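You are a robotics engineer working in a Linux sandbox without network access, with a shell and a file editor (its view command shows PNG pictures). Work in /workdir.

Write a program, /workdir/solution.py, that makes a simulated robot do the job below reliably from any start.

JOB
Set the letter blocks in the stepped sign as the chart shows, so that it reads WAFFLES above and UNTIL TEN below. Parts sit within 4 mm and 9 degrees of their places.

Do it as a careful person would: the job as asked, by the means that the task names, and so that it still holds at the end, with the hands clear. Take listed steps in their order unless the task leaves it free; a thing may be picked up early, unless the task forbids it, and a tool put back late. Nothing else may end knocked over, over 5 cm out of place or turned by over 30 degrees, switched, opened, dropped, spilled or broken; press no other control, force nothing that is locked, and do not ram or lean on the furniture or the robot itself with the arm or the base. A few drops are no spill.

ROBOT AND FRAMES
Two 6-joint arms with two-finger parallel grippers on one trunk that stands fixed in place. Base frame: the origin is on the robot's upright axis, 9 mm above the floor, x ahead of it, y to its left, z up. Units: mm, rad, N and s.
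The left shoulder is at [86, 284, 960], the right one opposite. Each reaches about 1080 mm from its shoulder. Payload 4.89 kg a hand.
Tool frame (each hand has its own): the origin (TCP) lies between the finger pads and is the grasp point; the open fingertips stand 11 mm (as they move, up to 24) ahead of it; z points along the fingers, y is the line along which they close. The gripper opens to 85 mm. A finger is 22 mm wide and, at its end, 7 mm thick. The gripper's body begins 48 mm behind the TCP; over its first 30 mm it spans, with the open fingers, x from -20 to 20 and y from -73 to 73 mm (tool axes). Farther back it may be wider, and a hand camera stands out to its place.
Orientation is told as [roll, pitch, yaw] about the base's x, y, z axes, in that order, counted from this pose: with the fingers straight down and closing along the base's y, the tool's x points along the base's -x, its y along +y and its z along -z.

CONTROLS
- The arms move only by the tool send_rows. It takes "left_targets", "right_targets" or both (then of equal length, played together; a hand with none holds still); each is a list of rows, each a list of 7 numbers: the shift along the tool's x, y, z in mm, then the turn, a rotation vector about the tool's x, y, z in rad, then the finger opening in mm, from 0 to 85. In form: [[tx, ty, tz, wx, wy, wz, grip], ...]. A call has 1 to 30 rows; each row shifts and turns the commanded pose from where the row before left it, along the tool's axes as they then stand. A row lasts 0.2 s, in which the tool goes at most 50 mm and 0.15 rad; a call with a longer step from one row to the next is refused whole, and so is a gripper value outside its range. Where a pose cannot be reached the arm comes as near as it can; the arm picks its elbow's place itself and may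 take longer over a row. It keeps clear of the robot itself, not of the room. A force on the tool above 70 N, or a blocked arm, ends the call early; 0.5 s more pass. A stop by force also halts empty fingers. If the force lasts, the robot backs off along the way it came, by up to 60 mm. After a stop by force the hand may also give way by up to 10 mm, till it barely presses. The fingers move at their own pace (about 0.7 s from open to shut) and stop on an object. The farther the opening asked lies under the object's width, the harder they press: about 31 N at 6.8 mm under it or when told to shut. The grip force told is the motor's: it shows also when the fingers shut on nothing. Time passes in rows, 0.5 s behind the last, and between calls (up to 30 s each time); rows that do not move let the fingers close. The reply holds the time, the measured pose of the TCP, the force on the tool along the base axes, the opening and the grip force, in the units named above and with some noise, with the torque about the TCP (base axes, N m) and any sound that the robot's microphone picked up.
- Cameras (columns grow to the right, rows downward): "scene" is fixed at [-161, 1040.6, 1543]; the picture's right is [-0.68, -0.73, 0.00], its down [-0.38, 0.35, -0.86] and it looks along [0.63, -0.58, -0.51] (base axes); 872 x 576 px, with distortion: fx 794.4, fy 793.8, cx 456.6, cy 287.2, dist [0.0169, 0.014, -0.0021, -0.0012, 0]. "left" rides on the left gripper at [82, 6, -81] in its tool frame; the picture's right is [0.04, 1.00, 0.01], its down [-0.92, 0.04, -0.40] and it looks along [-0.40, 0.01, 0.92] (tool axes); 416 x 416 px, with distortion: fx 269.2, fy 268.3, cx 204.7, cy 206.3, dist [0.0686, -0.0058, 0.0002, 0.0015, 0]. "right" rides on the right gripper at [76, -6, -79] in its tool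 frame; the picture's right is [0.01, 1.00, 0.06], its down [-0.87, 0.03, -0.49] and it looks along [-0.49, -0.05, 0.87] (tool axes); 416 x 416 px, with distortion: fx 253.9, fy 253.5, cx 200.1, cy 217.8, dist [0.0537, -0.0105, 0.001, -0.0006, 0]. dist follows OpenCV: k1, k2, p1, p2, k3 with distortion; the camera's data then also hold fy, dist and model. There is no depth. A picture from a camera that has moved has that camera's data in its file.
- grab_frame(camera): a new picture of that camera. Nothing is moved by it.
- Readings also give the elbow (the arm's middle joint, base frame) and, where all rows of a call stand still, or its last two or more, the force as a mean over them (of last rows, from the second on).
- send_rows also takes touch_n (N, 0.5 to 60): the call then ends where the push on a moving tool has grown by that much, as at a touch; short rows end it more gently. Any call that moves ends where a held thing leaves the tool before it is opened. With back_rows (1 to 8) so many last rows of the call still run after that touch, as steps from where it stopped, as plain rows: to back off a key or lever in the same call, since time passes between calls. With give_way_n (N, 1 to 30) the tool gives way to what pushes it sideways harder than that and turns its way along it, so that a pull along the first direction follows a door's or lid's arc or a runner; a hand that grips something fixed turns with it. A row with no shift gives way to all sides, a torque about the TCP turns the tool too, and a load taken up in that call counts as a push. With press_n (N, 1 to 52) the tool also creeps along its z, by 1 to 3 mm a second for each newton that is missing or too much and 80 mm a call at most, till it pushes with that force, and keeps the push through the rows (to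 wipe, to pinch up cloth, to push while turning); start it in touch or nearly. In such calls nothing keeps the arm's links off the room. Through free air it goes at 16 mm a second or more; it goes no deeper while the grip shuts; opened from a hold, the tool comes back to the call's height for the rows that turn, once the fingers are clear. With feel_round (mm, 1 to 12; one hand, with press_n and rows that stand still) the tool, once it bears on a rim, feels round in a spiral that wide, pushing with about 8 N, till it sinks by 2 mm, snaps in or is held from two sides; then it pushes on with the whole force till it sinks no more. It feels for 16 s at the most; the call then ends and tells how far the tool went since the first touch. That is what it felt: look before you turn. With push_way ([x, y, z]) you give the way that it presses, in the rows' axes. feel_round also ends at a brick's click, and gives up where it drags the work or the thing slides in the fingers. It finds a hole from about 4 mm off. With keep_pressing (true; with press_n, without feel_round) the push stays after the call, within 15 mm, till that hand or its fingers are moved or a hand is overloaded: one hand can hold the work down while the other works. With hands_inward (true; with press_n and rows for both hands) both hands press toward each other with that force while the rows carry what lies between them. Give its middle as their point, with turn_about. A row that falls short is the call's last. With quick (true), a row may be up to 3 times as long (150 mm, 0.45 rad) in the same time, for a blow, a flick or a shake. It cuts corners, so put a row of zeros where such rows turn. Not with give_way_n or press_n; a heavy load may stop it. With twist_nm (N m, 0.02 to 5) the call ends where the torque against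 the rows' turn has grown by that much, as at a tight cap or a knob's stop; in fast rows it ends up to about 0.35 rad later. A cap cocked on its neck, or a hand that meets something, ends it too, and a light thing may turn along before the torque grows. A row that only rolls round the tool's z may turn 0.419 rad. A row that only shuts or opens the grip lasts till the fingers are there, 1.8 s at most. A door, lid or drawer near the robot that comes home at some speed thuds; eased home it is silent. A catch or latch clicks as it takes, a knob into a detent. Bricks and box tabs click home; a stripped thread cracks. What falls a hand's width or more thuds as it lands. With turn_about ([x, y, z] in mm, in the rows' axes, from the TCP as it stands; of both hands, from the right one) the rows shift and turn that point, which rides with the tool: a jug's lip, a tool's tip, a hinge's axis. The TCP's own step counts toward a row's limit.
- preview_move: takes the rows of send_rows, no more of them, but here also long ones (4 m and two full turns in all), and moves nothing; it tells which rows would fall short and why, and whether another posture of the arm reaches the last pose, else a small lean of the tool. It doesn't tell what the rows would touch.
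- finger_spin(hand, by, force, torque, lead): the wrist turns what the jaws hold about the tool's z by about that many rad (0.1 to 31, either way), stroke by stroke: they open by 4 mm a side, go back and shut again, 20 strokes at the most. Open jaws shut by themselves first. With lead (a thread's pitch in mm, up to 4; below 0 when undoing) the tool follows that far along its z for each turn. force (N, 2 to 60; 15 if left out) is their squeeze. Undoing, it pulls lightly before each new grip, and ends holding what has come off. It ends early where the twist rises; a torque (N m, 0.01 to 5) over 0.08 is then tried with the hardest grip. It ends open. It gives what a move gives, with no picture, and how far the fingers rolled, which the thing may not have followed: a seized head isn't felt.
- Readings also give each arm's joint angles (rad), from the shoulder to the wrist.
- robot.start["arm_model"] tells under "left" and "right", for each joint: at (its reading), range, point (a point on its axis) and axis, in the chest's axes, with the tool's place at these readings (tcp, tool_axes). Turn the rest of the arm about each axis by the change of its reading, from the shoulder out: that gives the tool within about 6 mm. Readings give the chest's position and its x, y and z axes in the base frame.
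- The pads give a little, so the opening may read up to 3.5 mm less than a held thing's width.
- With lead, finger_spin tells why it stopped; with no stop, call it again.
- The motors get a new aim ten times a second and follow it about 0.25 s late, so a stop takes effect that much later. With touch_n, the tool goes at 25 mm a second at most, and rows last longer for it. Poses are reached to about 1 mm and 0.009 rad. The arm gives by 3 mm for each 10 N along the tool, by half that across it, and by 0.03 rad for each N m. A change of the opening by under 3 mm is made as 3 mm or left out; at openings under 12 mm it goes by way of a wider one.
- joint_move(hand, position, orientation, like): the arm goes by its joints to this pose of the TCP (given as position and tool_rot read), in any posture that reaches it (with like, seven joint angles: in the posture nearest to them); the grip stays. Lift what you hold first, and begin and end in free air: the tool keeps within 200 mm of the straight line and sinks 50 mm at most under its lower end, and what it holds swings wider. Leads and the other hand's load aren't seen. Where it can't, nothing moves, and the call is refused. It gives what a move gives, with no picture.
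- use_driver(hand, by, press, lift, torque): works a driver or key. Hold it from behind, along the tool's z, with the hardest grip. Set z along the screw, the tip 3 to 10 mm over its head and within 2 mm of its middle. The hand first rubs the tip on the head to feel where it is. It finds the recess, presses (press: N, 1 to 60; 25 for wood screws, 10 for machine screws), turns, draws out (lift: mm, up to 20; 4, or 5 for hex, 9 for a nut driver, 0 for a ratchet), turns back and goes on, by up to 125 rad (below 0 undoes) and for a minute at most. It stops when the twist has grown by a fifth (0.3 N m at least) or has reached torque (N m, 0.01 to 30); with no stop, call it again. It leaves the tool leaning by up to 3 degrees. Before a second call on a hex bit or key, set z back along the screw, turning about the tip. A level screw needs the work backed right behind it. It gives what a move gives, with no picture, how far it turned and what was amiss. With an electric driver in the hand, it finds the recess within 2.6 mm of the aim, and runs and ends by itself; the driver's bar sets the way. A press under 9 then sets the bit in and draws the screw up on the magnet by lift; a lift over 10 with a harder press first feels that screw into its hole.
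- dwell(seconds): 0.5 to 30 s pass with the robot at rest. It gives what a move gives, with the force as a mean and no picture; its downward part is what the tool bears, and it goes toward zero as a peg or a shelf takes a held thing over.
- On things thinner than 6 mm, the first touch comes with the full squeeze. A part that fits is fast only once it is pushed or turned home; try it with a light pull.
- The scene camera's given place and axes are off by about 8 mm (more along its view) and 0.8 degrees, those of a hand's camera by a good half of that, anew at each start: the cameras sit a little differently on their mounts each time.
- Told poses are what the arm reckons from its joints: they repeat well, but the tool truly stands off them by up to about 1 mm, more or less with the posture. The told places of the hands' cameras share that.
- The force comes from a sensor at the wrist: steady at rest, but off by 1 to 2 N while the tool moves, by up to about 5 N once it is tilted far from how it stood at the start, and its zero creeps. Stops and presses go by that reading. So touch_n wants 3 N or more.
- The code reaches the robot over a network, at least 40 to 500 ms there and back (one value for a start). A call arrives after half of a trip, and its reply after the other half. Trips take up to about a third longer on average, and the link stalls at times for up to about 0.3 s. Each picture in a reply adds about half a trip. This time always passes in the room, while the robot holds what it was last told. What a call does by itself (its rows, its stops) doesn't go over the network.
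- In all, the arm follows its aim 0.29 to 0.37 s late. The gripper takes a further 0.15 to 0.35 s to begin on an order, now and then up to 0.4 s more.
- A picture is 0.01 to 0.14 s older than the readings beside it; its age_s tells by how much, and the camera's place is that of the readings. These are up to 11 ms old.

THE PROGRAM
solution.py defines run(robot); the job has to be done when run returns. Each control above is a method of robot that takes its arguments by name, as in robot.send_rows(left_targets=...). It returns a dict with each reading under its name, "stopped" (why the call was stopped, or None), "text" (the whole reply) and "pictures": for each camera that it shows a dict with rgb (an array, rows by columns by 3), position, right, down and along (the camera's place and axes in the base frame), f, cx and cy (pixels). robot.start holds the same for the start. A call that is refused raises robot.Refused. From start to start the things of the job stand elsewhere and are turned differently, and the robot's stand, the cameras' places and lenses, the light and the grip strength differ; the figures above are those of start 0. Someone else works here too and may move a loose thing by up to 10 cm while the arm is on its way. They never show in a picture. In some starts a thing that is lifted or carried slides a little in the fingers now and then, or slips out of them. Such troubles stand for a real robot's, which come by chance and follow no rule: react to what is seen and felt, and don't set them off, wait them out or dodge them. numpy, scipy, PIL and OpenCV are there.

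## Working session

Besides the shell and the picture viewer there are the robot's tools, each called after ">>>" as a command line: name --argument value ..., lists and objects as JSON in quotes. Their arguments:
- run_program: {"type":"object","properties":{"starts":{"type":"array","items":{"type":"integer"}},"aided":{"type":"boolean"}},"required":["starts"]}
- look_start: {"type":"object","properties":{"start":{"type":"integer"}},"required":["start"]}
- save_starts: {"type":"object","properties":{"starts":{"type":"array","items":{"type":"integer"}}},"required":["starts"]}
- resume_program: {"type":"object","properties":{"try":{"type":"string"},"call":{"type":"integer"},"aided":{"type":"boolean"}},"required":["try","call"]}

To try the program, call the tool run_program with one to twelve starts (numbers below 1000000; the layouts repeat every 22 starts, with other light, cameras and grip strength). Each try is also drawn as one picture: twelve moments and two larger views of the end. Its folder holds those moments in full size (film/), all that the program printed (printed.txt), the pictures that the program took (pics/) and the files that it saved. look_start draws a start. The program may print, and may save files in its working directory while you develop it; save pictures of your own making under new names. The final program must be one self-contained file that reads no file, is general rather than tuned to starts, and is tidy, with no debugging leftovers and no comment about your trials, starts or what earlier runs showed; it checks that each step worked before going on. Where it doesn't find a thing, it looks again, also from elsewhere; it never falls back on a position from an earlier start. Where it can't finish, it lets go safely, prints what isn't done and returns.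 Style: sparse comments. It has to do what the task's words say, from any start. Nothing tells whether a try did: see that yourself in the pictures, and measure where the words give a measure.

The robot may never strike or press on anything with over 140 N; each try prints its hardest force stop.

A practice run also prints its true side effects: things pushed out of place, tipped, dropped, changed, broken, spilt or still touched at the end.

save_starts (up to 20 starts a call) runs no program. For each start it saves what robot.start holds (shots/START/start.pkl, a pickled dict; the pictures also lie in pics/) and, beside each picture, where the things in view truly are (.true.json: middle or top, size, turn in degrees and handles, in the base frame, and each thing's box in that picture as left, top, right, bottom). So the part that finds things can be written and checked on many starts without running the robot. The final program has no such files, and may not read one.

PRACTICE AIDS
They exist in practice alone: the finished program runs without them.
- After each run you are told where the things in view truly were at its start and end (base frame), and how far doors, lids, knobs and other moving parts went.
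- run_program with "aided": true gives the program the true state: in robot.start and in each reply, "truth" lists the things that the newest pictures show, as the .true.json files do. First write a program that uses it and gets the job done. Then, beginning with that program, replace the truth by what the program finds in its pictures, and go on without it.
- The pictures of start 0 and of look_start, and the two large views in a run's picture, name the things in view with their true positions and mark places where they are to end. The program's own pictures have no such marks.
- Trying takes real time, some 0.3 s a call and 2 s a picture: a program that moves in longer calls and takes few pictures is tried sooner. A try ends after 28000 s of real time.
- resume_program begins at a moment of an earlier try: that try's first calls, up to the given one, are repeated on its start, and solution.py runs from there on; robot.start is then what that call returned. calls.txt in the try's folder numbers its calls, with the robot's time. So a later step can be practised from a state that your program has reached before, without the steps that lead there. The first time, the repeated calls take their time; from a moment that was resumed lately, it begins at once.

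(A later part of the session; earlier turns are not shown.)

```bash
cd /workdir && cat src/p8_set.py; cat dev_spy.py dev_run.py build.py
```

```text
# ---------------------------------------------------------------- setting the blocks

class Job(Scene):
    def __init__(self, robot):
        super().__init__(robot)
        self.sign_lost = False
        self.setbacks = Counter()
        self.borrowed = {}

    def free_spots(self, block):
        """Well spread spots to put a block down on, the best first, and what speaks against each."""
        spots = self.table.spots(15, 45)
        space = np.min([box.distance(spots) for box in self.things(block) + self.racks], 0)
        reach = np.array([norm((spots - arm.shape.shoulder)[:, :2]) for arm in self.arms])
        costs = ramp(space, 75, 30) + ramp(self.table.inset(spots), 110, 45)
        chosen = []
        for index in np.argsort(costs + reach.sum(0) / 400):
            if space[index] > 34 and (norm(spots[chosen] - spots[index]) > 70).all():
                chosen.append(index)
        return spots[chosen[:24]], costs[chosen[:24]]

    def planner(self, block):
        boxes = {arm: self.furniture(arm) + self.things(block) + self.racks for arm in self.arms}
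        return Planner(block, boxes, *self.free_spots(block))

    def sight(self, block, view):
        """Makes sure that a block is still where it was, and measures it closely."""
        evidence, before = self.evidence([view]), block.frame
        step, _ = climb(lambda steps: np.subtract(*evidence.sums(nudged(before, steps))), np.zeros(3), (1.5, 1.5, 0.08), 2)
        block.frame = nudged(before, step)
        outlined = evidence.outlined(block, self.blocks)
        distance, angle = difference(before, block.frame)
        log(f"see {distance:.1f} {angle:.2f}", evidence.sums(block.frame[None]).ravel())  # DEV
        if not outlined or evidence.denies(block) or distance > 8 or angle > 0.4:
            self.loose.remove(block)
            raise Trouble("a block is no longer where it was", block.centre)

    def pick(self, move):
        arm, block = move.arm, move.block
        self.reach(arm, backed_off(nudged(block.frame, move.twist * Z) @ move.grip), move.opening)
        self.sight(block, arm.look())
        tool = nudged(block.frame, move.twist * Z) @ move.grip
        arm.slide(shifted(tool, -28 * tool[:3, 2]))
        if arm.send(arm.line(tool, 5), touch_n=6):
            arm.slide(backed_off(tool))
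            raise Trouble("the fingers met something", block.centre)
        arm.set_grip(SHUT)
        if abs(arm.gap - move.width) > 4:
            arm.set_grip(max(arm.gap, move.opening) + 4)
            arm.slide(backed_off(tool))
            raise Trouble("the fingers missed a block", block.centre)
        self.loose.remove(block)
        return move._replace(grip=move.grip @ pose((inverse(tool) @ arm.tool)[:3, 3] * [1, 0, 1]))

    def carry(self, move, goal):
        """Brings the held block over its goal and looks at how it sits in the fingers."""
        points = apply(inverse(move.grip), grid((-0.32, 0, 0.32), [0], (-0.38, -0.1, 0.15, 0.38)) * move.block.size)
        self.reach(move.arm, lifted(goal @ move.grip), load=np.column_stack([points, np.full(len(points), 8.0)]))
        view = move.arm.look()
        grip = move.block.held(view, move.grip, move.arm.gap)
        return move._replace(grip=grip), view

    def let_go(self, move):
        move.arm.set_grip(move.width + Planner.PLAY)
        move.arm.send(move.arm.line(backed_off(move.arm.tool), 15))

    def put_down(self, move):
        arm, block = move.arm, move.block
        move, _ = self.carry(move, move.goal)
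        tool = move.goal @ move.grip
        near = shifted(tool, 8 * Z)
        arm.send(arm.line(near, 5) + arm.line(shifted(tool, -8 * Z), 1.5, near), touch_n=4)
        height = (arm.tool - tool)[2, 3]
        log(f"down {height:.1f}")  # DEV
        if height > 12 or not arm.holds:
            raise Trouble("a block could not be put down", move.goal[:3, 3])
        block.frame = move.goal
        self.loose.append(block)
        self.let_go(move)
        self.sight(block, arm.look())

    def work_in(self, arm, tool, wide):
        """Lowers the held block into its pocket, working it in if it catches, and tells whether it is home."""
        down = (-tool[2, :3]).tolist()
        arm.send(arm.line(shifted(tool, -2 * Z), 1.5, shifted(tool, (arm.tool - tool)[2, 3] * Z)), touch_n=10)
        log("in", (arm.tool - tool)[:3, 3] @ self.sign.frame[:3, :3], arm.force @ self.sign.frame[:3, :3])  # DEV
        if 3 < (arm.tool - tool)[2, 3] < POCKET[2] + 3 and arm.holds:
            if wide:
                arm.send([arm.tool] * 3, press_n=9, feel_round=2.5, push_way=down)
            else:
                circle = [shifted(arm.tool, turn(index * np.pi / 3 * Z) @ X * (0.8 + 0.05 * index)) for index in range(14)]
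                arm.send([arm.tool] * 2 + circle + [arm.tool] * 6, press_n=6, push_way=down)
            log("worked", (arm.tool - tool)[:3, 3] @ self.sign.frame[:3, :3], arm.force @ self.sign.frame[:3, :3])  # DEV
            if 2 < (arm.tool - tool)[2, 3] < POCKET[2] - 4:
                arm.send([arm.tool] * 8, press_n=9, push_way=down)
        return (arm.tool - tool)[2, 3] < 3

    def insert(self, move, index):
        arm, block = move.arm, move.block
        move, view = self.carry(move, self.sign.seat(index))
        for attempt in range(4):
            if not self.track_sign(view, [block.box]):
                self.sign_lost = True
                raise Trouble("the sign is no longer where it was")
            above = shifted(self.sign.seat(index) @ move.grip, (POCKET[2] + 6) * Z)
            arm.follow(arm.line(above, 12, shifted(above, (arm.tool - above)[2, 3] * Z)))
            view = arm.look()
            move = move._replace(grip=block.held(view, move.grip, arm.gap))
            if self.track_sign(view, [block.box]) and self.work_in(arm, self.sign.seat(index) @ move.grip, attempt > 1):
                block.frame = self.sign.seat(index)
                self.seated[index] = block
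                self.let_go(move)
                return
        raise Trouble("a block would not go into its pocket")

    def transfer(self, move, index=None):
        arm = move.arm
        log(f"\n#{len(arm.robot.calls)} {move.block.letter}{index} {arm.name[0]} c{move.cost:.1f} w{move.width:.0f} t{np.degrees(np.arccos(-(move.goal @ move.grip)[2, 2])):.0f} tw{move.twist} {'F' if move.final else move.goal[:2, 3].round()}")  # DEV
        move = self.pick(move)
        origin = nudged(move.block.frame, move.twist * Z)
        try:
            arm.slide(lifted(arm.tool))
            if move.final and index is not None:
                self.insert(move, index)
            else:
                self.put_down(move)
        except Trouble as trouble:
            trouble.places.append(arm.tool[:3, 3])
            if arm.holds:
                self.put_down(move._replace(goal=origin))
            raise

    def open_pockets(self):
        """The pockets still to fill: the low row first, and in a row those first that are hardest to reach."""
        reach = np.min([norm(self.sign.mouths() - arm.shape.shoulder) for arm in self.arms], 0)
        pockets = [index for index, (letter, _) in enumerate(POCKETS) if letter != " " and index not in self.seated]
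        return sorted(pockets, key=lambda index: (MOUTHS[index, 2], -reach[index]))

    def examine(self, block):
        """Stands a block where its face can be seen, and reads it."""
        self.setbacks[block] += 1
        move = self.planner(block).to_view()
        if move:
            self.borrowed.setdefault(block, block.frame)
            self.transfer(move)
            self.views = []
            self.read_blocks([block])

    def fill(self, index):
        """Takes one step toward filling a pocket."""
        letter = POCKETS[index][0]
        blocks = [block for block in self.loose if block.letter == letter]
        moves = list(filter(None, (self.planner(block).to_pocket(self.sign.seat(index)) for block in blocks)))
        unread = [block for block in self.loose if not block.letter and self.setbacks[block] < 4]
        if moves:
            self.transfer(min(moves, key=lambda move: move.cost), index)
        elif unread:
            self.examine(min(unread, key=lambda block: block.centre[2]))
        else:
            self.survey_afresh()
            raise Trouble(f"no {letter} " + ("can be reached" if blocks else "was in sight"))

    def read_back(self):
        """Reads the sign afresh; what is not as it should be counts as not set."""
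        self.views = []
        shown = {index: Block(block.frame, block.size) for index, block in self.seated.items()}
        self.seated = shown
        self.read_blocks(list(shown.values()))
        evidence = self.evidence(self.views)
        log("\nback", "".join(b.letter or "?" for _, b in sorted(shown.items())), len(self.views), evidence.sums(np.array([b.frame for b in shown.values()])))  # DEV

    def work(self):
        self.find_furniture()
        self.calibrate()
        self.survey()
        log(len(self.views), "views", "".join(sorted(b.letter or "?" for b in self.loose)))  # DEV
        for _ in range(90):
            pockets = [index for index in self.open_pockets() if self.setbacks[index] < 4]
            if not pockets:
                break
            try:
                self.fill(pockets[0])
            except Trouble as trouble:
                print(f"Setting {POCKETS[pockets[0]][0]}: {trouble}")
                self.setbacks[pockets[0]] += 1
                if self.sign_lost:
                    self.find_sign_again()
                    self.sign_lost = False
                if trouble.places:
                    self.survey_afresh(trouble.places)
        self.read_back()
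        for arm in self.arms:
            self.park(arm)
import pickle, time, traceback, sys
np.set_printoptions(precision=2, suppress=True, linewidth=200)
def bare(r):
    r=dict(r); r['pictures']={k:{a:b for a,b in p.items() if a!='rgb'} for k,p in r.get('pictures',{}).items()}; return r
class Spy:
    def __init__(s, robot):
        s.r=robot; s.start=robot.start; s.Refused=robot.Refused; s.calls=[]; s.last=robot.start
    def send_rows(s, **k):
        s.last=s.r.send_rows(**k); s.calls.append(('send',k,bare(s.last)))
        if 'short' in s.last['text']: print('SHORT',len(s.calls),[l for l in s.last['text'].split('\n') if 'short' in l])
        return s.last
    def grab_frame(s, camera):
        r=s.r.grab_frame(camera=camera); s.calls.append(('grab',camera,bare(r))); return r
    def save(s):
        if type(s.r).__name__!='Replay': pickle.dump((bare(s.start),s.calls),open('calls.pkl','wb'))
LOG=[]
def log(*a): LOG.append(' '.join(map(str,a))+' ')
_print=print
def print(*a): log('\n!!',f'#{len(SPY.calls)}',*a); _print(f'#{len(SPY.calls)}',*[str(x)[:170] for x in a])
def run(robot):
    global SPY,job
    SPY=Spy(robot)
    try:
        job=Job(SPY); job.work()
        print('open',job.open_pockets(),'cpu',round(time.process_time()))
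    except Exception: traceback.print_exc(file=sys.stdout)
    SPY.save(); open('log.txt','w').write(''.join(LOG)+'\n')
import glob,sys
parts=sorted(glob.glob('/workdir/src/p*.py'))
code=''.join(open(p).read() for p in parts).rstrip()+'\n'
open('/workdir/lib.py','w').write(code)
for extra in sys.argv[1:]: code+='\n\n'+open(extra).read()
open('/workdir/solution.py','w').write(code)
```

```bash
cd /workdir && cat src/p3_room.py src/p4_sign.py
```

```text
# ---------------------------------------------------------------- table and chart

class Table:
    """The table top. Its frame has x from the robot's side to the far wall."""

    CELL = 5.0

    def __init__(self, views, height):
        self.height = height
        xs, ys = np.arange(0, 1700, self.CELL), np.arange(-1200, 1400, self.CELL)
        cells = grid(xs, ys, [height]).reshape(len(xs), len(ys), 3)
        votes = np.zeros(cells.shape[:2])
        for view in views:
            green, seen = view.at(view.green, cells)
            votes += seen * np.where(green > 0.5, 1.0, -0.3)
        top = ndimage.binary_opening(votes > 0.15, iterations=3)
        labels, _ = ndimage.label(ndimage.binary_dilation(top, iterations=4))
        top &= labels == np.argmax(np.bincount(labels[top], minlength=1))
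        if top.sum() * self.CELL ** 2 < 1e5:
            raise Trouble("the table is not in view")
        rim = cells[top & ~ndimage.binary_erosion(top)]
        yaws = np.radians(np.arange(-90, 90, 0.25))
        spans = np.percentile(rim @ turn(yaws[:, None] * Z), (0.5, 99.5), axis=1)
        sizes = spans[1] - spans[0]
        best = np.argmin(np.where(sizes[:, 0] <= sizes[:, 1], sizes[:, 0] * sizes[:, 1], np.inf))
        axes = turn(yaws[best] * Z)
        self.yaw, self.half = yaws[best], sizes[best, :2] / 2
        self.frame = pose(axes @ spans[:, best].mean(0), axes)

    def inset(self, points):
        """How far points lie inside the table's outline."""
        return (self.half - np.abs((points - self.frame[:3, 3]) @ self.frame[:3, :2])).min(-1)

    def spots(self, step, border, height=0.0):
        """A grid of points over the table."""
        axes = [np.linspace(border - half, half - border, int(2 * (half - border) / step) + 1) for half in self.half]
        return apply(self.frame, grid(*axes, [height]))

    def boxes(self):
        """The top and the walls behind it and at its right end."""
        deep, wide = self.half
        return [Box.between(self.frame, (-1500, -1500, -200), (1500, 1500, 0)),
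                Box.between(self.frame, (deep, -1500, -200), (deep + 500, 1500, 1500)),
                Box.between(self.frame, (-1500, -wide - 500, -200), (1500, -wide, 1500))]


class Chart:
    """The leaning chart, found by its two orange bands on white; its frame is at its lower edge."""

    def __init__(self, views, table):
        self.views, self.height = views, table.height
        spots = table.spots(20, 60)
        spots = spots[np.abs((spots - table.frame[:3, 3]) @ table.frame[:3, 1]) < table.half[1] - 200]
        tries = np.array([(x, y, table.yaw - np.pi / 2 + yaw, 1) for x, y, _ in spots
                          for yaw in np.radians(np.arange(-35, 36, 7))])
        scores = np.concatenate([self.score(part, 5) for part in np.array_split(tries, 10)])
        fits = [climb(lambda rows: self.score(rows, 15), start, (8, 8, 0.04, 0.02), 3)
                for start in tries[np.argsort(-scores)[:4]]]
        (x, y, yaw, scale), self.quality = max(fits, key=lambda fit: fit[1])
        self.frame, self.size = flat_pose(x, y, self.height, yaw), CHART * scale

    def score(self, rows, count):
        frames = flat_pose(rows[:, 0], rows[:, 1], self.height, rows[:, 2])
        frames[:, :3, :3] *= np.clip(rows[:, 3, None, None], 0.92, 1.08)
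        along = np.linspace(-0.46, 0.46, count)
        sides = np.linspace(0.02, 0.6, count // 2)

        def face(across, up):
            return grid(across, up)[:, [0, 1, 1]] * CHART

        bands = face(along, (0.145, 0.23, 0.445, 0.525))
        white = np.vstack([face(along, (0.015, 0.11, 0.8)), face((-0.49, 0.49), sides)])
        around = np.vstack([grid(along * CHART[0], (-4, -14), [0]), face((-0.515, 0.515), sides)])
        total = 0.0
        for view in self.views:
            blank = (1 - view.wood) * (1 - view.green) * ramp(view.light / view.level, 0.6, 1.0)
            for image, points in ((view.bright_wood, bands), (blank, white), (view.green, around)):
                values, seen = view.at(image, apply(frames, points))
                total = total + ((values - 0.4) * seen).mean(1)
        return total

    def boxes(self):
        wide, deep, high = self.size
        slope = self.frame @ pose(axes=turn(-np.arctan2(deep, high) * X))
        return [Box.between(slope, (-wide / 2, 0, 0), (wide / 2, 60, np.hypot(deep, high))),
                Box.between(self.frame, (-wide / 2, 0, 0), (wide / 2, deep + 30, 4)),
                Box.between(self.frame, (-wide / 2, deep * 0.6, 0), (wide / 2, deep + 30, high * 0.6))]


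def find_racks(views, table, blockers):
    """Boxes for the wide, low things on the table."""
    xs, ys = (np.arange(10 - half, half - 10, 3.0) for half in table.half)
    cells = apply(table.frame, grid(xs, ys, [RACK_HEIGHT / 2])).reshape(len(xs), len(ys), 3)
    votes = np.zeros(cells.shape[:2])
    for view in views:
        green, seen = view.at(view.green, cells)
        seen[seen] = ~hidden(blockers, view.eye, cells[seen], 3)
        votes += seen * np.where(green > 0.5, -3, 1)
    disc = cv2.getStructuringElement(cv2.MORPH_ELLIPSE, (17, 17))
    labels, count = ndimage.label(ndimage.binary_opening(votes > 0, disc))
    racks = []
    for label in range(1, count + 1):
        centre, size, degrees = cv2.minAreaRect(cells[labels == label][:, :2].astype(np.float32))
        if min(size) > 100:
            frame = flat_pose(*centre, table.height + RACK_HEIGHT / 2, np.radians(degrees))
            racks.append(Box(frame, np.array([*size, RACK_HEIGHT]) / 2))
    return racks


# ---------------------------------------------------------------- the sign

POCKETS = [(letter, np.array([(index - (len(line) - 1) / 2) * PITCH, y, z]))
           for line, y, z in zip(LINES, ROW_Y, ROW_Z) for index, letter in enumerate(line)]
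MOUTHS = np.array([mouth for _, mouth in POCKETS])


def scaled(rows):
    """Frames, with the scale in their axes, for rows of (x, y, z, yaw, scale)."""
    frames = flat_pose(*np.moveaxis(rows[..., :4], -1, 0))
    frames[..., :3, :3] *= rows[..., 4, None, None]
    return frames


class Sign:
    """The stepped sign; its state is (x, y, z of its foot, yaw, scale)."""

    RIMS = along_edges([side for mouth in MOUTHS for side in rectangle(mouth, POCKET[:2] / 2)], 4.5, 3)
    RAILS = along_edges([side for y, z in zip(ROW_Y, ROW_Z) for side in rectangle((0, y, z), (179.6, 15.9))], 8, 4)
    DARK = (MOUTHS[:, None] + grid((-13, 0, 13), (-3, 3), [0])).reshape(-1, 3)
    WOOD = np.vstack([(MOUTHS[:, None] + grid((-PITCH / 2, PITCH / 2), [0], [0])).reshape(-1, 3),
                      (MOUTHS[:, None] + grid([0], (-11.5, 11.5), [0])).reshape(-1, 3),
                      grid((-174, -160, -146, 146, 160, 174), (ROW_Y[1] - 3, ROW_Y[1] + 3), ROW_Z[1:])])
    AROUND = np.vstack([grid(np.linspace(-170, 170, 8), [-56], [7]), grid(np.linspace(-170, 170, 8), [56], [45]),
                        grid((-186, 186), ROW_Y[:1], (7, 26)), grid((-186, 186), ROW_Y[1:], (7, 62))])

    def __init__(self, state):
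        self.state = np.array(state, float)

    @property
    def frame(self):
        return flat_pose(*self.state[:4])

    @property
    def scale(self):
        return self.state[4]

    def boxes(self):
        return [Box.between(self.frame, *(np.array(part) * self.scale)) for part in SIGN_PARTS]

    def mouths(self):
        return apply(self.frame, MOUTHS * self.scale)

    def seat(self, index):
        """The pose of a block that stands in this pocket."""
        return self.frame @ pose((MOUTHS[index] + (BLOCK[2] / 2 - POCKET[2]) * Z) * self.scale)

    @staticmethod
    def open_to(view, frame, points):
        """Whether points of the sign are not behind its own high step."""
        eye = apply(inverse(frame), [view.eye])[0]
        return ~hidden([Box.between(pose(), *part) for part in SIGN_PARTS[2:]], eye, points, -0.2)

    @classmethod
    def scorer(cls, views, blockers):
        """A function that tells how well states of the sign fit the colours in these views."""
        maps = []
        for view in views:
            free = np.ones(view.light.shape, np.uint8)
            for box in blockers:
                view.paint(free, box.corners(), 0)
            red = view.rgb[..., 0].astype(np.float32)
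            woody = cv2.dilate(view.bright_wood, np.ones((41, 41))) * (1 - view.green) * free
            share = red / (cv2.dilate(red * view.wood, np.ones((41, 41))) + 1)
            maps += [(view, woody * ramp(share, 0.65, 0.35), cls.DARK, 1.0),
                     (view, view.bright_wood * free * ramp(share, 0.45, 0.8), cls.WOOD, 1.5),
                     (view, view.green * free, cls.AROUND, 0.5)]

        def score(rows):
            total, frames = 0.0, scaled(rows)
            for view, image, points, weight in maps:
                values, seen = view.at(image, apply(frames, points))
                seen &= cls.open_to(view, frames[len(frames) // 2], points)
                total = total + weight * ((values - 0.3) * seen).mean(1)
            return total

        return score

    @classmethod
    def find(cls, views, table, blockers, scale=None):
        spots = table.spots(6, 0, 35)
        woody = sum(np.prod(view.at(view.bright_wood, spots), 0) * ~hidden(blockers, view.eye, spots, 8)
                    for view in views)
        spots, woody = spots[woody > 0.5], woody[woody > 0.5]
        if len(spots) < 100:
            return None
        centres = spots[::len(spots) // 100]
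        centre = centres[np.argmax((norm(centres[:, None] - spots) < 150) @ woody ** 2)]
        for _ in range(5):
            weights = woody ** 2 * (norm(spots - centre) < 200)
            centre = np.average(spots, 0, weights)
        yaw = heading(np.linalg.eigh(np.cov(spots.T, aweights=weights))[1][:, 2])
        score = cls.scorer(views, blockers)
        fits = []
        for way in (yaw, yaw + np.pi):
            tries = grid(np.arange(-66, 67, 6), np.arange(-42, 43, 6), [table.height],
                         way + np.arange(-0.16, 0.17, 0.04), [scale or 0.96])
            tries[:, :2] = tries[:, :2] @ turn(way * Z)[:2, :2].T + centre[:2]
            for start in tries[np.argsort(-score(tries))[:2]]:
                fits.append(climb(score, start, (3, 3, 0 if scale else 3, 0.02, 0 if scale else 0.012), 3))
        return cls(max(fits, key=lambda fit: fit[1])[0])

    def edges(self, view, reach, blockers=(), state=None):
        frame = scaled(self.state if state is None else state)
        points, ways = (np.vstack(pair) for pair in zip(self.RIMS, self.RAILS))
        falling = np.arange(len(points)) < len(self.RIMS[0])
        keep = self.open_to(view, frame, points)
        return Edges(view, frame, points[keep], ways[keep], reach, falling[keep], blockers)

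    def aligned(self, view, blockers=()):
        """The state near this one that best fits the colours of one view."""
        score = self.scorer([view], blockers)
        tries = self.state + grid(np.arange(-15, 16, 3), np.arange(-15, 16, 3), (-5, 0, 5), (-0.02, 0, 0.02), [0])
        return climb(score, tries[np.argmax(score(tries))], (1.5, 1.5, 2.5, 0.01, 0), 2)[0]

    def fitted(self, view, blockers, spread, reaches=(4, 2), state=None):
        """The state that fits the edges in one view, and the matched edges."""
        start = self.state if state is None else state
        spread, step = np.diag(spread) @ np.eye(4, 5), np.zeros(4)
        for reach in reaches:
            edges = self.edges(view, reach, blockers, start + step @ spread)
            step = least_squares(lambda s: np.concatenate(
                [edges.residuals(scaled(start + s @ spread), width=0.3 * reach), s]), step).x
        return start + step @ spread, edges

    def calibrate(self, views, blockers=()):
        """Finds the sign's state and how a camera sits on its hand from that camera's views; counts those used."""
        fits = [self.fitted(view, blockers, (5, 5, 8, 0.02), (4, 3, 2), self.aligned(view)) for view in views]
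        matches = [edges for state, edges in fits if edges.sought > 80 and edges.support(scaled(state)) > 0.55]
        if not matches:
            return 0
        camera, spread = views[0].camera, np.array([4, 4, 6, 0.008, 0.008, 0.008])

        def residuals(values, width):
            frame, mount = scaled(values[:5]), camera.mount(values[5:] * spread)
            parts = [0.4 * edges.residuals(frame, edges.view.told @ mount, width) for edges in matches]
            return np.concatenate(parts + [values[5:], (values[:5] - self.state) / (30, 30, 15, 1, 0.05)])

        values = np.concatenate([self.state, camera.correction / spread])
        for width in (3.0, 1.0, 0.6):
            values = least_squares(residuals, values, args=(width,), x_scale="jac").x
        self.state, camera.correction = values[:5], values[5:] * spread
        for view in views:
            view.refresh()
        return sum(edges.support(scaled(self.state)) > 0.5 for edges in matches)
```

```bash
cd /workdir && cat src/p5_blocks.py; cat replay.py calls.py stub.py util.py
```

```text
# ---------------------------------------------------------------- the blocks

STANDING, LYING, ON_EDGE = np.eye(3), turn(-np.pi / 2 * X), turn(np.pi / 2 * Y)
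HALF_TURNS = pose(axes=turn(np.pi * np.array([0 * X, Y, Z, X])))


# The strokes of each letter, in mm from the middle of the block's face.
STROKES = {
    "A": [[(-6.3, -5), (0, 19.3), (6.3, -5)], [(-4.5, 0.8), (4.5, 0.8)]],
    "E": [[(4, 19.3), (-2.7, 19.3), (-2.7, -5), (4, -5)], [(-2.7, 7.7), (2.7, 7.7)]],
    "F": [[(4.3, 19.3), (-2.7, 19.3), (-2.7, -5)], [(-2.7, 7.7), (2.8, 7.7)]],
    "H": [[(-5.3, 19.3), (-5.3, -5)], [(5.2, 19.3), (5.2, -5)], [(-5.3, 7.7), (5.2, 7.7)]],
    "I": [[(0, 19.3), (0, -5)]],
    "L": [[(-2.2, 19.3), (-2.2, -5), (5, -5)]],
    "M": [[(-7.7, -5), (-6.5, 19.3), (0, -5), (6.5, 19.3), (7.7, -5)]],
    "N": [[(-5.3, -5), (-5.3, 19.3), (5, -5), (5, 19.3)]],
    "P": [[(-4.3, -5), (-4.3, 19.3), (2, 19.3), (5, 17), (5.6, 13), (5, 9), (2, 6.7), (-4.3, 6.7)]],
    "S": [[(5, 14), (3.5, 18), (0, 19.5), (-3.7, 18), (-4.8, 14), (-3, 10), (3, 4), (5, 0), (3.8, -3.7), (0, -5),
           (-3.7, -3.5), (-5.3, 0.5)]],
    "T": [[(-5, 19.3), (5, 19.3)], [(0, 19.3), (0, -5)]],
    "U": [[(-5.6, 19.3), (-5.6, 1), (-4, -3.5), (0, -5), (4, -3.5), (5.3, 1), (5.3, 19.3)]],
    "W": [[(-9, 19.3), (-5, -5), (0, 19.3), (5, -5), (9.3, 19.3)]],
}


def glyph(strokes):
    """The ink on a block's face, one pixel to the mm, with the rows running upward."""
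    image = np.zeros((int(BLOCK[2]) * 8, int(BLOCK[0]) * 8), np.float32)
    cv2.polylines(image, [np.int32((stroke + BLOCK[::2] / 2) * 8) for stroke in strokes], False, 1.0, 24)
    return cv2.resize(image, None, fx=1 / 8, fy=1 / 8, interpolation=cv2.INTER_AREA)


def box_surface(counts):
    """Points spread over the faces of the cube from -1 to 1, their normals and their shares of a face."""
    points, normals, shares = [], [], []
    for axis, side in itertools.product(range(3), (-1, 1)):
        face = grid(*[[side] if other == axis else np.linspace(-1, 1, count) * (1 - 0.5 / count)
                      for other, count in enumerate(counts)])
        points += list(face)
        normals += [np.eye(3)[axis]] * len(face)
        shares += [1 / len(face)] * len(face)
    return np.array(points), np.array(normals), np.array(shares)


class Block:
    """A block, with the odds of each letter in each of the four ways that its box may be turned."""

    FACE = grid(np.arange(-21.5, 22), [-BLOCK[1] / 2], np.arange(-13.5, 14))[:, ::-1].reshape(44, 28, 3) / BLOCK
    FIELD = grid((-10, 10), [-BLOCK[1] / 2], (-7, 20)) / BLOCK
    GLYPHS = np.dstack([glyph(strokes)[::way, ::way] for way in (1, -1) for strokes in STROKES.values()])

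    def __init__(self, frame, size):
        self.frame, self.size = frame, size
        self.odds = np.zeros((4, len(STROKES))) + ((frame @ HALF_TURNS)[:, 2, 2:3] > 0.9)
        self.sharpness = np.zeros(4)
        self.views_read = set()

    @property
    def centre(self):
        return self.frame[:3, 3]

    @property
    def box(self):
        return Box(self.frame, self.size / 2)

    @property
    def lead(self):
        return np.ptp(np.sort(self.odds, None)[-2:])

    @property
    def letter(self):
        return list(STROKES)[np.argmax(self.odds[0])] if self.lead > 8 else None

    def edges(self, view, reach, blockers=()):
        """Matches the edges that face the camera."""
        half, eye = self.size / 2, self.box.local(view.eye)
        segments = [(a * half, b * half) for a, b in itertools.combinations(CORNERS, 2)
                    if (a != b).sum() == 1 and (a * eye > half)[a == b].any()]
        return Edges(view, self.frame, *along_edges(segments, 2.5, 2), reach, blockers=blockers)

    def refine(self, views, blockers=()):
        """Shifts and turns the block on its base till its edges fit, and tells how many do."""
        for reach in (3, 2):
            matches = [self.edges(view, reach, blockers) for view in views]
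            spread = np.array([2, 2, 0.1])
            step = least_squares(lambda s: np.concatenate(
                [edges.residuals(nudged(self.frame, s * spread)) for edges in matches] + [s]), np.zeros(3)).x
            self.frame = nudged(self.frame, step * spread)
        return np.average([edges.support(self.frame) for edges in matches], weights=[edges.sought + 1 for edges in matches])

    def held(self, view, grip, gap):
        """Measures how the block sits in the fingers, and returns the grip as it really is."""
        bare = copy.copy(view)
        bare.clear = np.ones_like(view.clear)
        fingers = [Box(view.tool @ pose((0, side * (gap / 2 + 6.2), fingertip(gap) - 30)), (11, 5, 30)) for side in (1, -1)]
        spread, step = np.array([0.3, 1.0, 0.3, 0.005]), np.zeros(4)

        def frame(step):
            step = step * spread
            return view.tool @ pose(step[:3], turn(step[3] * Y)) @ inverse(grip)

        for reach in (4, 2):
            self.frame = frame(step)
            edges = self.edges(bare, reach, fingers)
            step = least_squares(lambda s: np.concatenate([0.4 * edges.residuals(frame(s), width=0.3 * reach), s]), step).x
        self.frame = frame(step)
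        log("held", (step * spread)[:3] @ grip[:3, :3].T, f"{step[3] * spread[3]:.3f} {edges.support(self.frame):.2f}")  # DEV
        return inverse(self.frame) @ view.tool

    def legibility(self, way, eyes, blockers):
        """About how many pixels a mm of one face takes up, seen from each eye."""
        frame = self.frame @ HALF_TURNS[way]
        corners = apply(frame, self.FIELD * self.size)
        rays = corners.mean(0) - eyes
        facing = unit(rays) @ frame[:3, 1]
        return 260 * facing / norm(rays) * (facing > 0.2) * ~hidden(blockers, eyes[..., None, :], corners, 2).any(-1)

    def misfits(self, view, frame):
        """How badly each letter, upright and upside down, and a bare face fit the picture of a face."""
        pixels = view.project(apply(frame, self.FACE * self.size))
        face = sample(view.light, pixels) + 1
        ink = 1 - face / cv2.morphologyEx(face, cv2.MORPH_CLOSE, np.ones((1, 21)), borderType=cv2.BORDER_REPLICATE)
        slope = np.array([pixels[23, 14], pixels[22, 15]]) - pixels[22, 14]
        misfits = []
        for blur in (0.6, 0.9, 1.3):
            kernel = np.exp(-0.5 * (norm(grid(range(-9, 10), range(-9, 10)) @ slope) / blur) ** 2).reshape(19, 19)
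            glyphs = cv2.filter2D(self.GLYPHS, -1, kernel / kernel.sum(), borderType=cv2.BORDER_CONSTANT)
            for row, column in itertools.product(range(5), range(1, 4)):
                part = glyphs[row:row + 44, column:column + 28].reshape(ink.size, -1)
                shared, own = ink.ravel() @ part, (part ** 2).sum(0)
                depth = np.clip(shared / own, 0.55, 1.1)
                misfits.append(depth ** 2 * own - 2 * depth * shared)
        bare = (ink ** 2).sum() + 1.0
        return bare + np.min(misfits, 0).reshape(2, -1), bare

    def read(self, view, blockers):
        if view in self.views_read or not view.shows(view.project(self.box.corners(-2))).all():
            return
        self.views_read.add(view)
        way = 0 if self.box.local(view.eye)[1] < 0 else 2
        sharpness = self.legibility(way, view.eye, blockers)
        seen = Block(self.frame @ HALF_TURNS[way], self.size)
        if sharpness < 0.15 or seen.refine([view], blockers) < 0.5:
            return
        lettered, bare = self.misfits(view, seen.frame)
        weight = 60 * min(sharpness, 0.7) ** 1.5
        if lettered.min() < 0.35 * bare or lettered.min() > bare:
            self.odds[way:way + 2] += weight * np.log(bare / lettered)
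        self.sharpness[way:way + 2] = max(self.sharpness[way], sharpness)
        likeliest = np.argmax(self.odds.max(1))
        order = np.arange(4) ^ likeliest
        self.frame, self.odds, self.sharpness = self.frame @ HALF_TURNS[likeliest], self.odds[order], self.sharpness[order]


class Evidence:
    """What some views tell of where blocks are: above 0 where they show a block, below where they don't."""

    POINTS, NORMALS, SHARES = box_surface((4, 2, 5))

    def __init__(self, views, table, chart, sign, racks):
        self.views, self.table, self.size = views, table, BLOCK * sign.scale
        self.solids, self.racks = sign.boxes(), racks
        self.maps = []
        for view in views:
            free = view.clear.astype(np.uint8)
            for box in chart.boxes():
                view.paint(free, box.corners(6), 0)
            backed = table.inset(view.ground(table.height)) > 8
            self.maps.append(((view.pale * backed - 2 * view.green - 0.4 * view.brown) * free).astype(np.float32))

    def explain(self, block):
        for view, image in zip(self.views, self.maps):
            view.paint(image, block.box.corners(1 + norm(block.centre - view.eye) / 400), 0)

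    def at(self, view, image, points):
        values, seen = view.at(image, points)
        middle = points.reshape(-1, 3).mean(0)
        near = [box for box in self.solids if box.hides(view.eye, middle, norm(points - middle).max())]
        return values * (seen & ~hidden(near, view.eye, points, 1.0))

    def sums(self, frames):
        """For block poses, the area (in block faces) that speaks for each and that which speaks against."""
        points = apply(frames, self.POINTS * self.size / 2)
        areas = self.SHARES * (self.NORMALS @ (self.size[1] / self.size)) / 2
        sums = np.zeros((2, len(frames)))
        for view, image in zip(self.views, self.maps):
            if view.shows(view.project(points[::10, ::5])).any():
                rays = frames[:, :3, 3] - view.eye
                weights = areas * np.abs(np.einsum("nij,ni->nj", frames[:, :3, :3], unit(rays)) @ self.NORMALS.T)
                values = self.at(view, image, points) * weights * np.minimum(1, (300 / norm(rays)) ** 2)[:, None]
                sums += np.maximum(values, 0).sum(1), np.maximum(-values, 0).sum(1)
        return sums

    def best_near(self, spot, axes, base):
        """The likeliest pose near a spot for a block that rests in this way at this height."""
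        height = base + np.abs(axes[2]) @ self.size / 2

        def frames(rows):
            return flat_pose(rows[..., 0], rows[..., 1], height, rows[..., 2]) @ pose(axes=axes)

        def score(rows):
            return np.subtract(*self.sums(frames(rows)))

        tries = grid(spot[0] + np.arange(-10, 11, 5), spot[1] + np.arange(-10, 11, 5), np.arange(8) * np.pi / 8)
        best, value = climb(score, tries[np.argmax(score(tries))], (2.5, 2.5, 0.2), 3)
        return value, frames(best)

    def denies(self, block):
        (pro,), (contra,) = self.sums(block.frame[None])
        return contra > 0.5 * pro + 0.03

    def rests(self, spot):
        """The ways in which a block can rest at a spot, and the heights that it rests at."""
        if any(rack.distance(spot * [1, 1, 0] + rack.frame[2, 3] * Z) < 0 for rack in self.racks):
            return [(STANDING, self.table.height + GROOVE_HEIGHT), (LYING, self.table.height + RACK_HEIGHT)]
        return [(axes, self.table.height) for axes in (STANDING, LYING, ON_EDGE)]

    def find(self, spots, known):
        """The blocks over these spots of the table, besides the known ones."""
        for block in known:
            self.explain(block)
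        spots = spots[self.solids[0].distance(spots) > 2]
        seeds = np.vstack([spots + height * Z for height in (7, 25, 40)])
        found = []
        while len(seeds):
            values = sum(self.at(view, image, seeds) * np.minimum(1, (300 / norm(seeds - view.eye)) ** 2)
                         for view, image in zip(self.views, self.maps))
            seeds, values = seeds[values > 0.5], values[values > 0.5]
            crowd = (norm((seeds[:, None] - seeds)[..., :2]) < 12) @ values
            if crowd.max(initial=0) < 6:
                break
            spot = seeds[np.argmax(crowd)]
            value, frame = max((self.best_near(spot, *rest) for rest in self.rests(spot)), key=lambda fit: fit[0])
            block = Block(frame, self.size)
            if value > 0.3 and not self.denies(block):
                found.append(block)
                self.explain(block)
            seeds = seeds[norm((seeds - spot)[:, :2]) > 12]
        return [block for block in found if self.outlined(block, known + found)]

    def outlined(self, block, blocks):
        """Fits a block to its edges in the nearest views and tells whether they bear it out."""
        views = [view for view in self.views if view.shows(view.project(block.centre), 10)]
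        views.sort(key=lambda view: norm(view.eye - block.centre))
        return bool(views) and block.refine(views[:5], self.solids + [other.box for other in blocks if other is not block]) > 0.55


"""replay a recorded run through a solution file: python3 replay.py RUN [own]"""
import sys,importlib.util
from calls import *
class End(BaseException): pass
class Replay:
    class Refused(Exception): pass
    def __init__(s,run,stop=None): s.start,s.C=load(run);s.i=0;s.stop=stop or len(s.C)
    def nxt(s,kind):
        if s.i>=s.stop: raise End('end')
        c=s.C[s.i];s.i+=1
        if c[0]!=kind: raise End(f'diverged at {s.i}')
        return c
    def send_rows(s,**k):
        c=s.nxt('send')
        for n in k:
            if 'targets' in n and (n not in c[1] or np.shape(k[n])!=np.shape(c[1][n]) or np.abs(np.subtract(k[n],c[1][n])).max()>3): raise End(f'rows differ at {s.i}')
        return c[2]
    def grab_frame(s,camera): return s.nxt('grab')[2]
def replay(run,stop=None,own=True):
    spec=importlib.util.spec_from_file_location('sol',f'/workdir/runs/{run}/solution.py' if own else '/workdir/solution.py');m=importlib.util.module_from_spec(spec);spec.loader.exec_module(m)
    import os;os.chdir('/workdir/tmp')
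    try: m.run(Replay(run,stop))
    except End as e: print(e)
    os.chdir('/workdir')
    return m
import sys,pickle
from util import *
def load(run):
    import glob
    st,C=pickle.load(open(f'/workdir/runs/{run}/calls.pkl','rb'))
    F=sorted([f for f in glob.glob(f'/workdir/runs/{run}/pics/*.png') if '/000_' not in f],key=lambda f:int(f.split('/')[-1].split('_')[0]))
    G=[c for c in C if c[0]=='grab'];assert len(G)==len(F),(len(G),len(F))
    for c,f in zip(G,F): c[2]['pictures'][c[1]]['rgb']=np.ascontiguousarray(cv2.imread(f)[...,::-1])
    return st,C
if __name__=='__main__':
    st,C=load(sys.argv[1]);a,b=int(sys.argv[2]),int(sys.argv[3]);ims=[]
    for i,(k,arg,r) in list(enumerate(C,1))[a-1:b]:
        if k=='grab': ims.append(label(r['pictures'][arg]['rgb'][...,::-1],f'{i}{arg[0]}'));
        if len(sys.argv)>4: continue
        if k=='grab': print(i,'grab',arg);continue
        n='left' if 'left_targets' in arg else 'right';R=np.array(arg[n+'_targets'])
        print(i,n[0],len(R),R[:,:3].sum(0).round(2),R[-1,6].round(),{k:v for k,v in arg.items() if 'targ' not in k} or '',r['time'],np.array(r[n+'_position']),np.array(r[n+'_tool_rot']),np.array(r[n+'_contact_force']),r[n+'_finger_gap'],(r['stopped'] or '')[:70])
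    if ims: cv2.imwrite('tmp/m.png',mont(ims,min(len(ims),4 if len(ims)<13 else 6),2 if len(ims)<3 else 1 if len(ims)<13 else .7))
from prep import *
class Stub:
    class Refused(Exception): pass
    def __init__(s,n): s.start=start(n)
    def grab_frame(s,camera): return {'pictures':{camera:s.start['pictures'][camera]}}
import pickle,cv2,numpy as np
from reach import truth
from mont import mont
def proj(p,P):
    R=np.array([p['right'],p['down'],p['along']]);q=(np.asarray(P,float)-p['position'])@R.T
    z=np.maximum(q[...,2],1);x=q[...,0]/z;y=q[...,1]/z;r=x*x+y*y
    k1,k2,p1,p2,k3=p['dist'];r=np.minimum(r,2);k=1+k1*r+k2*r*r
    return np.stack([p['cx']+p['f']*(x*k+2*p1*x*y+p2*(r+2*x*x)),p['cy']+p['fy']*(y*k+p1*(r+2*y*y)+2*p2*x*y)],-1)
def start(s): return pickle.load(open(f'/workdir/shots/{s}/start.pkl','rb'))
def ortho(p,z,res=4,x=(1500,-100),y=(1300,-900)):
    X,Y=np.meshgrid(np.arange(x[0],x[1],-res),np.arange(y[0],y[1],-res),indexing='ij')
    uv=proj(p,np.stack([X,Y,X*0+z],-1)).astype(np.float32)
    return cv2.remap(p['rgb'][...,::-1],uv[...,0],uv[...,1],cv2.INTER_LINEAR)
def log(run): return pickle.load(open(f'/workdir/runs/{run}/log.pkl','rb'))
def label(im,t,c=(0,255,255)):
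    im=np.ascontiguousarray(im);cv2.putText(im,str(t),(4,22),0,.7,c,2);return im
def views(L):
    import lib
    C={'left':lib.Camera(),'right':lib.Camera()}
    V=[lib.View(l['pic'],C[l['cam']],l['tool'],l['gap']) for l in L]
    for v,l in zip(V,L): v.tag=l['tag'];v.name=l['cam']
    for c in C.values():
        c.learn_colours([v for v in V if v.camera is c and v.tag in('','pan','cal')])
    for v in V: v.refresh()
    return V,C
np.set_printoptions(precision=3, suppress=True, linewidth=200)
```

```bash
cd /workdir && ls runs | tail -8; cat runs/013_start12/log.txt | cut -c1-260
```

```text
010_start6
010_start9
011_start6
012_start6
013_start1
013_start12
013_start14
013_start6
34 views AEEFFHILLMNNPSTTUW 
#77 E7 r c0.0 w12 tnan tw0.0 F see 0.7 0.03 [0.3  0.06] held [0.2  0.14 0.1 ] -0.001 0.60 held [ 0.27 -0.17  0.17] -0.001 0.72 in [ 0.21 -0.21 -0.05] [ 0.6  -0.03  3.5 ] 
#90 N8 l c0.0 w12 t0 tw0.0 F see 0.7 0.00 [0.34 0.01] held [-0.02  0.29 -0.05] -0.000 0.76 held [-0.07 -0.16 -0.04] 0.000 0.61 in [ 0.01  0.03 -0.16] [-0.51 -0.17  2.4 ] 
#104 T6 l c0.0 w12 t0 tw0.0 F see 0.1 0.00 [0.37 0.  ] held [-0.06 -0.22  0.01] -0.000 0.72 held [ 0.04  0.08 -0.05] 0.000 0.55 in [ 0.16  0.36 -0.4 ] [ 0.27 -0.52  2.8 ] 
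#117 L4 l c0.0 w12 t0 tw0.0 F see 1.6 0.01 [0.28 0.02] held [0.03 0.27 0.02] 0.000 0.77 held [-0.05  0.12  0.02] 0.001 0.87 in [ 0.43  0.33 -0.14] [-0.84 -0.65  3.7 ] 
#130 I3 l c1.0 w12 t15 tw0.0 F see 1.4 0.01 [0.32 0.  ] held [-0.02  0.07 -0.04] -0.001 0.85 held [-0.05  0.13 -0.05] -0.001 0.82 in [ 0.5   0.55 -0.55] [-3.28 -1.32  1.1 ] 
#144 T2 l c0.0 w12 t0 tw0.0 F see 1.5 0.00 [0.36 0.01] held [-0.03  0.09 -0.04] 0.000 0.78 held [-0.03 -0.04 -0.04] -0.000 0.72 held [-0.01 -0.02 -0.07] -0.000 0.83 down -0.2 see 1.0 0.00 [0.37 0.01] 
!! #161 Setting T: the sign is no longer where it was 
#168 T2 l c0.0 w12 t0 tw0.0 F see 0.1 0.00 [0.37 0.02] held [-0.02 -0.12 -0.02] 0.000 0.87 
!! #181 Setting T: the left hand did not arrive (it fell short) 
!! #216 Setting T: no T was in sight 
!! #251 Setting T: no T was in sight 
#251 N1 l c0.5 w12 t8 tw0.0 F see 1.5 0.01 [0.27 0.05] held [-0.    0.45 -0.03] -0.000 0.75 
!! #263 Setting N: the left hand did not arrive (it fell short) 
!! #298 Setting N: no N was in sight 
#298 N1 l c10.8 w47 t30 tw0.0 [705.  54.] 
!! #300 SHORT 300 ["left hand out of reach, approached as far as the arm can: row 23 (row 23: the arm would meet the robot's body; short by 26.0 mm and 0.087 rad)"] 
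!! #302 Setting N: the left hand did not arrive (it fell short) 
#302 N1 l c10.8 w47 t30 tw0.0 [705.  54.] see 1.7 0.00 [0.89 0.08] held [0.02 0.02 0.68] -0.000 0.45 down 4.6 see 1.5 0.01 [0.27 0.14] 
#315 N1 l c4.7 w12 t45 tw0.0 [705.  54.] see 2.3 0.01 [0.38 0.05] held [-0.03 -0.    0.14] -0.000 0.67 down 1.2 see 1.6 0.03 [0.28 0.06] 
#327 N1 l c0.0 w12 t0 tw0.0 F see 2.5 0.02 [0.35 0.04] held [-0.01  0.15 -0.01] 0.000 0.77 
!! #339 Setting N: the left hand did not arrive (it fell short) 
#339 U0 l c0.0 w12 t0 tw0.0 F see 0.7 0.04 [0.38 0.  ] held [-0.05  0.12 -0.05] -0.000 0.73 held [-0.07  0.   -0.07] -0.000 0.78 in [-0.42  0.14  0.06] [-1.13 -0.44  3.4 ] 
#352 L13 l c0.8 w12 t8 tw0.0 F see 1.2 0.01 [0.36 0.04] held [0.1  0.45 0.05] -0.001 0.82 held [-0.04 -0.34 -0.08] -0.000 0.79 in [ 0.11  0.08 -0.63] [-0.34  1.12  2.1 ] 
#365 E14 r c5.2 w12 t38 tw0.0 [692. -82.] see 0.3 0.00 [0.31 0.  ] held [-0.11  0.68 -0.01] -0.000 0.55 down 0.1 see 0.4 0.01 [0.28 0.03] 
#379 E14 r c0.7 w12 t8 tw0.0 F see 0.4 0.02 [0.28 0.06] held [0.29 0.06 0.15] -0.001 0.68 held [ 0.06 -0.04 -0.  ] 0.000 0.64 in [ 0.57 -0.19 -0.81] [ 0.53 -1.63  3.  ] 
#392 F12 l c0.4 w12 t0 tw0.0 F see 0.4 0.00 [0.33 0.01] held [-0.04  0.07 -0.06] -0.000 0.72 held [-0.    0.19 -0.02] -0.001 0.85 in [ 0.15  0.55 -0.25] [-1.1  -0.04  3.8 ] 
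#406 S15 l c3.5 w12 t0 tw0.0 [692. -82.] see 0.8 0.01 [0.35 0.01] held [ 0.    0.24 -0.04] -0.000 0.80 down -0.1 see 1.8 0.00 [0.36 0.02] 
#418 S15 r c0.4 w12 t0 tw0.0 F see 1.1 0.01 [0.38 0.  ] held [0.12 0.23 0.06] -0.001 0.85 held [-0.   -0.49  0.01] -0.000 0.69 in [ 0.11  0.04 10.51] [ 1.18 -0.45  1.3 ] worked [-0.17  0.35 10.41] [ 0.73 -1.63  7.3 ] held [ 0.02  0.35 -0.  ] -0.001 0.71 in [-0
#437 F11 l c0.0 w12 t0 tw0.0 F see 0.5 0.02 [0.37 0.01] held [-0.04  0.16 -0.05] -0.000 0.82 held [-0.07  0.16 -0.08] -0.000 0.84 in [ 0.27 -0.09 -0.5 ] [-0.89  0.25  3.7 ] 
#451 A10 r c4.5 w12 t38 tw0.0 [692. -82.] see 1.3 0.00 [0.31 0.  ] held [ 0.23 -0.57 -0.  ] -0.001 0.55 down -0.1 see 0.4 0.00 [0.33 0.  ] 
#464 A10 l c0.0 w12 t0 tw0.0 F see 1.8 0.02 [0.31 0.01] held [-0.03  0.17 -0.03] -0.001 0.79 held [-0.01 -0.16 -0.  ] -0.000 0.72 in [-0.28  0.38 -0.07] [-0.46  0.73  2.9 ] 
#478 W9 l c0.0 w12 t0 tw0.0 F see 0.8 0.00 [0.36 0.  ] held [ 0.05 -0.18 -0.08] -0.001 0.82 held [-0.02  0.03  0.01] 0.000 0.73 in [ 0.35  0.42 -0.36] [-0.72 -0.26  2.5 ] 
back U?TN??WAFFLES 12 [[0.23 0.12 4.67 4.92 0.89 1.38 0.93 1.53 0.66 2.02 0.43 0.65 0.44]
 [4.36 4.76 1.04 0.77 2.77 0.32 0.04 0.03 0.05 0.22 0.05 0.01 0.02]] 
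!! #520 open [2, 1] cpu 120 
```

```bash
cd /workdir && python3 calls.py 013_start12 144 182 | cut -c1-220
```

```text
144 l 5 [  0.34  -0.   -66.28] 23.0  353.3 [816.5 136.8 866.9] [-0.003  0.258 -1.515] [ 0.4  0.4 -0.9] 22.3 
145 l 7 [123.54 158.72  33.81] 23.0  355.9 [939.3 298.5 853.9] [ 0.004  0.003 -1.061] [-0.4  0.  -0.7] 22.3 
146 grab left
147 l 2 [ 1.04  0.23 37.37] 23.0  357.6 [939.1 299.4 817. ] [-0.005 -0.005 -1.052] [ 0.3  0.3 -0.2] 22.3 
148 l 6 [ 0.32  0.16 28.46] 23.0 {'touch_n': 6} 359.6 [938.9 299.1 788.6] [ 0.004  0.002 -1.053] [ 0.2 -0.2 -0.5] 22.3 
149 l 2 [0. 0. 0.] 0.0  361.4 [938.9 299.1 788.7] [ 0.003  0.002 -1.061] [ 0.5 -0.1 -0.2] 11.5 
150 l 3 [  0.13   0.19 -65.  ] 0.0  362.9 [938.9 299.2 853.2] [ 0.003  0.002 -1.061] [ 0.5  0.3 -1.2] 11.5 
151 l 9 [ -60.   -153.55  -14.7 ] 0.0  365.5 [813.6 192.2 867.4] [-0.002 -0.002 -1.506] [ 0.3  0.  -0.2] 11.5 
152 grab left
153 l 4 [ 0.81 -1.1  45.94] 0.0  367.5 [812.5 192.8 822.1] [ 0.005  0.002 -1.522] [ 0.8  0.2 -0.9] 11.5 
154 grab left
155 l 3 [  0.13   0.32 -65.  ] 0.0  369.2 [812.8 193.  886.8] [ 0.005  0.002 -1.522] [ 0.2  0.  -0.2] 11.5 
156 l 7 [ 75.75 148.3   33.64] 0.0  371.5 [938.5 298.9 853. ] [ 0.     0.003 -1.057] [-0.4  0.2 -0.4] 11.5 
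157 grab left
158 l 23 [-0.14  0.86 72.23] 0.0 {'touch_n': 4} 376.7 [940.1 299.2 788.6] [ 0.     0.002 -1.059] [0.4 0.3 0.1] 11.5 stopped in row 21 (left hand): the force on the tool changed by as muc
159 l 2 [0. 0. 0.] 23.0  378.3 [940.1 299.2 788.6] [ 0.     0.002 -1.059] [ 0.5  0.2 -0.4] 22.3 
160 l 5 [  0.   0. -65.] 23.0  380.1 [940.2 299.3 853.8] [ 0.     0.002 -1.059] [-0.1  0.1 -1. ] 22.3 
161 grab left
162 l 13 [-151.93  -77.19 -138.08] 85.0  383.9 [825.7 152.3 961.4] [ 0.253  0.347 -2.341] [ 1.   1.  -0.6] 85.3 
163 grab left
164 l 22 [ 331.88 -243.78 -199.7 ] 85.0  389.8 [ 403.2  336.7 1098.3] [-0.002 -0.001  0.152] [ 0.3  0.2 -0.9] 85.3 
165 r 21 [-613.73 -110.36  139.15] 85.0  394.9 [765.8 153.9 975.5] [-0.239  0.281  2.421] [-0.3 -0.8  0.6] 85.0 
166 grab right
167 r 9 [  9.47 -87.4   12.54] 85.0  397.8 [802.8 235.  984.2] [-0.031  0.553 -2.93 ] [-0.3 -1.4  1.2] 85.0 
168 grab right
169 r 28 [ 533.84  424.73 -184.76] 85.0  405.0 [ 399.2 -318.4 1098. ] [-0.003  0.003 -0.094] [-0.9 -1.2  0.9] 85.0 
170 l 18 [-508.09  147.51  245.16] 23.0  409.4 [938.9 301.4 851.4] [-0.004  0.007 -1.047] [ 0.3  0.5 -0.2] 22.3 
171 grab left
172 l 2 [-2.16  0.36 34.85] 23.0  410.9 [940.6 300.  817.3] [ 0.004  0.    -1.054] [ 0.   0.3 -0.3] 22.3 
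173 l 6 [ 0.08 -0.58 28.76] 23.0 {'touch_n': 6} 412.9 [940.2 299.8 788.2] [ 0.004  0.    -1.054] [ 0.5 -0.3  0.2] 22.3 
174 l 2 [ 0. -0. -0.] 0.0  414.6 [940.3 299.8 788.4] [-0.003 -0.005 -1.054] [0.8 0.3 0. ] 11.5 
175 l 3 [ -0.32  -0.19 -65.  ] 0.0  416.0 [939.8 299.8 853.6] [-0.003 -0.005 -1.054] [ 0.7 -0.4 -0.5] 11.5 
176 l 10 [-131.76 -174.69  -12.37] 0.0  418.9 [817.8 117.8 866.2] [ 0.     0.    -1.508] [ 0.3  0.2 -0.8] 11.5 
177 grab left
178 l 4 [ 0.83 -0.67 46.28] 0.0  420.8 [818.6 118.5 847.5] [ 0.005 -0.002 -1.516] [-5.3  1.6 49.9] 11.5 
179 l 3 [ 0. -0.  0.] 0.0  422.2 [818.8 118.3 847.5] [ 0.007 -0.002 -1.518] [-4.8  0.8 49.8] 11.5 
180 l 10 [146.17 162.95  -5.48] 0.0  425.1 [937.9 300.9 825. ] [ 0.     0.003 -1.05 ] [ 0.5 -0.3 -0.6] 11.5 
181 l 3 [-0.  0.  0.] 0.0  426.5 [937.8 300.3 825.1] [ 0.     0.003 -1.05 ] [ 0.5 -0.3 -0.3] 11.5 
182 l 18 [ 496.22 -182.13 -272.36] 0.0  432.7 [ 404.6  337.6 1100.7] [0.    0.005 0.154] [ 0.5  0.2 -1.1] 11.5 
```

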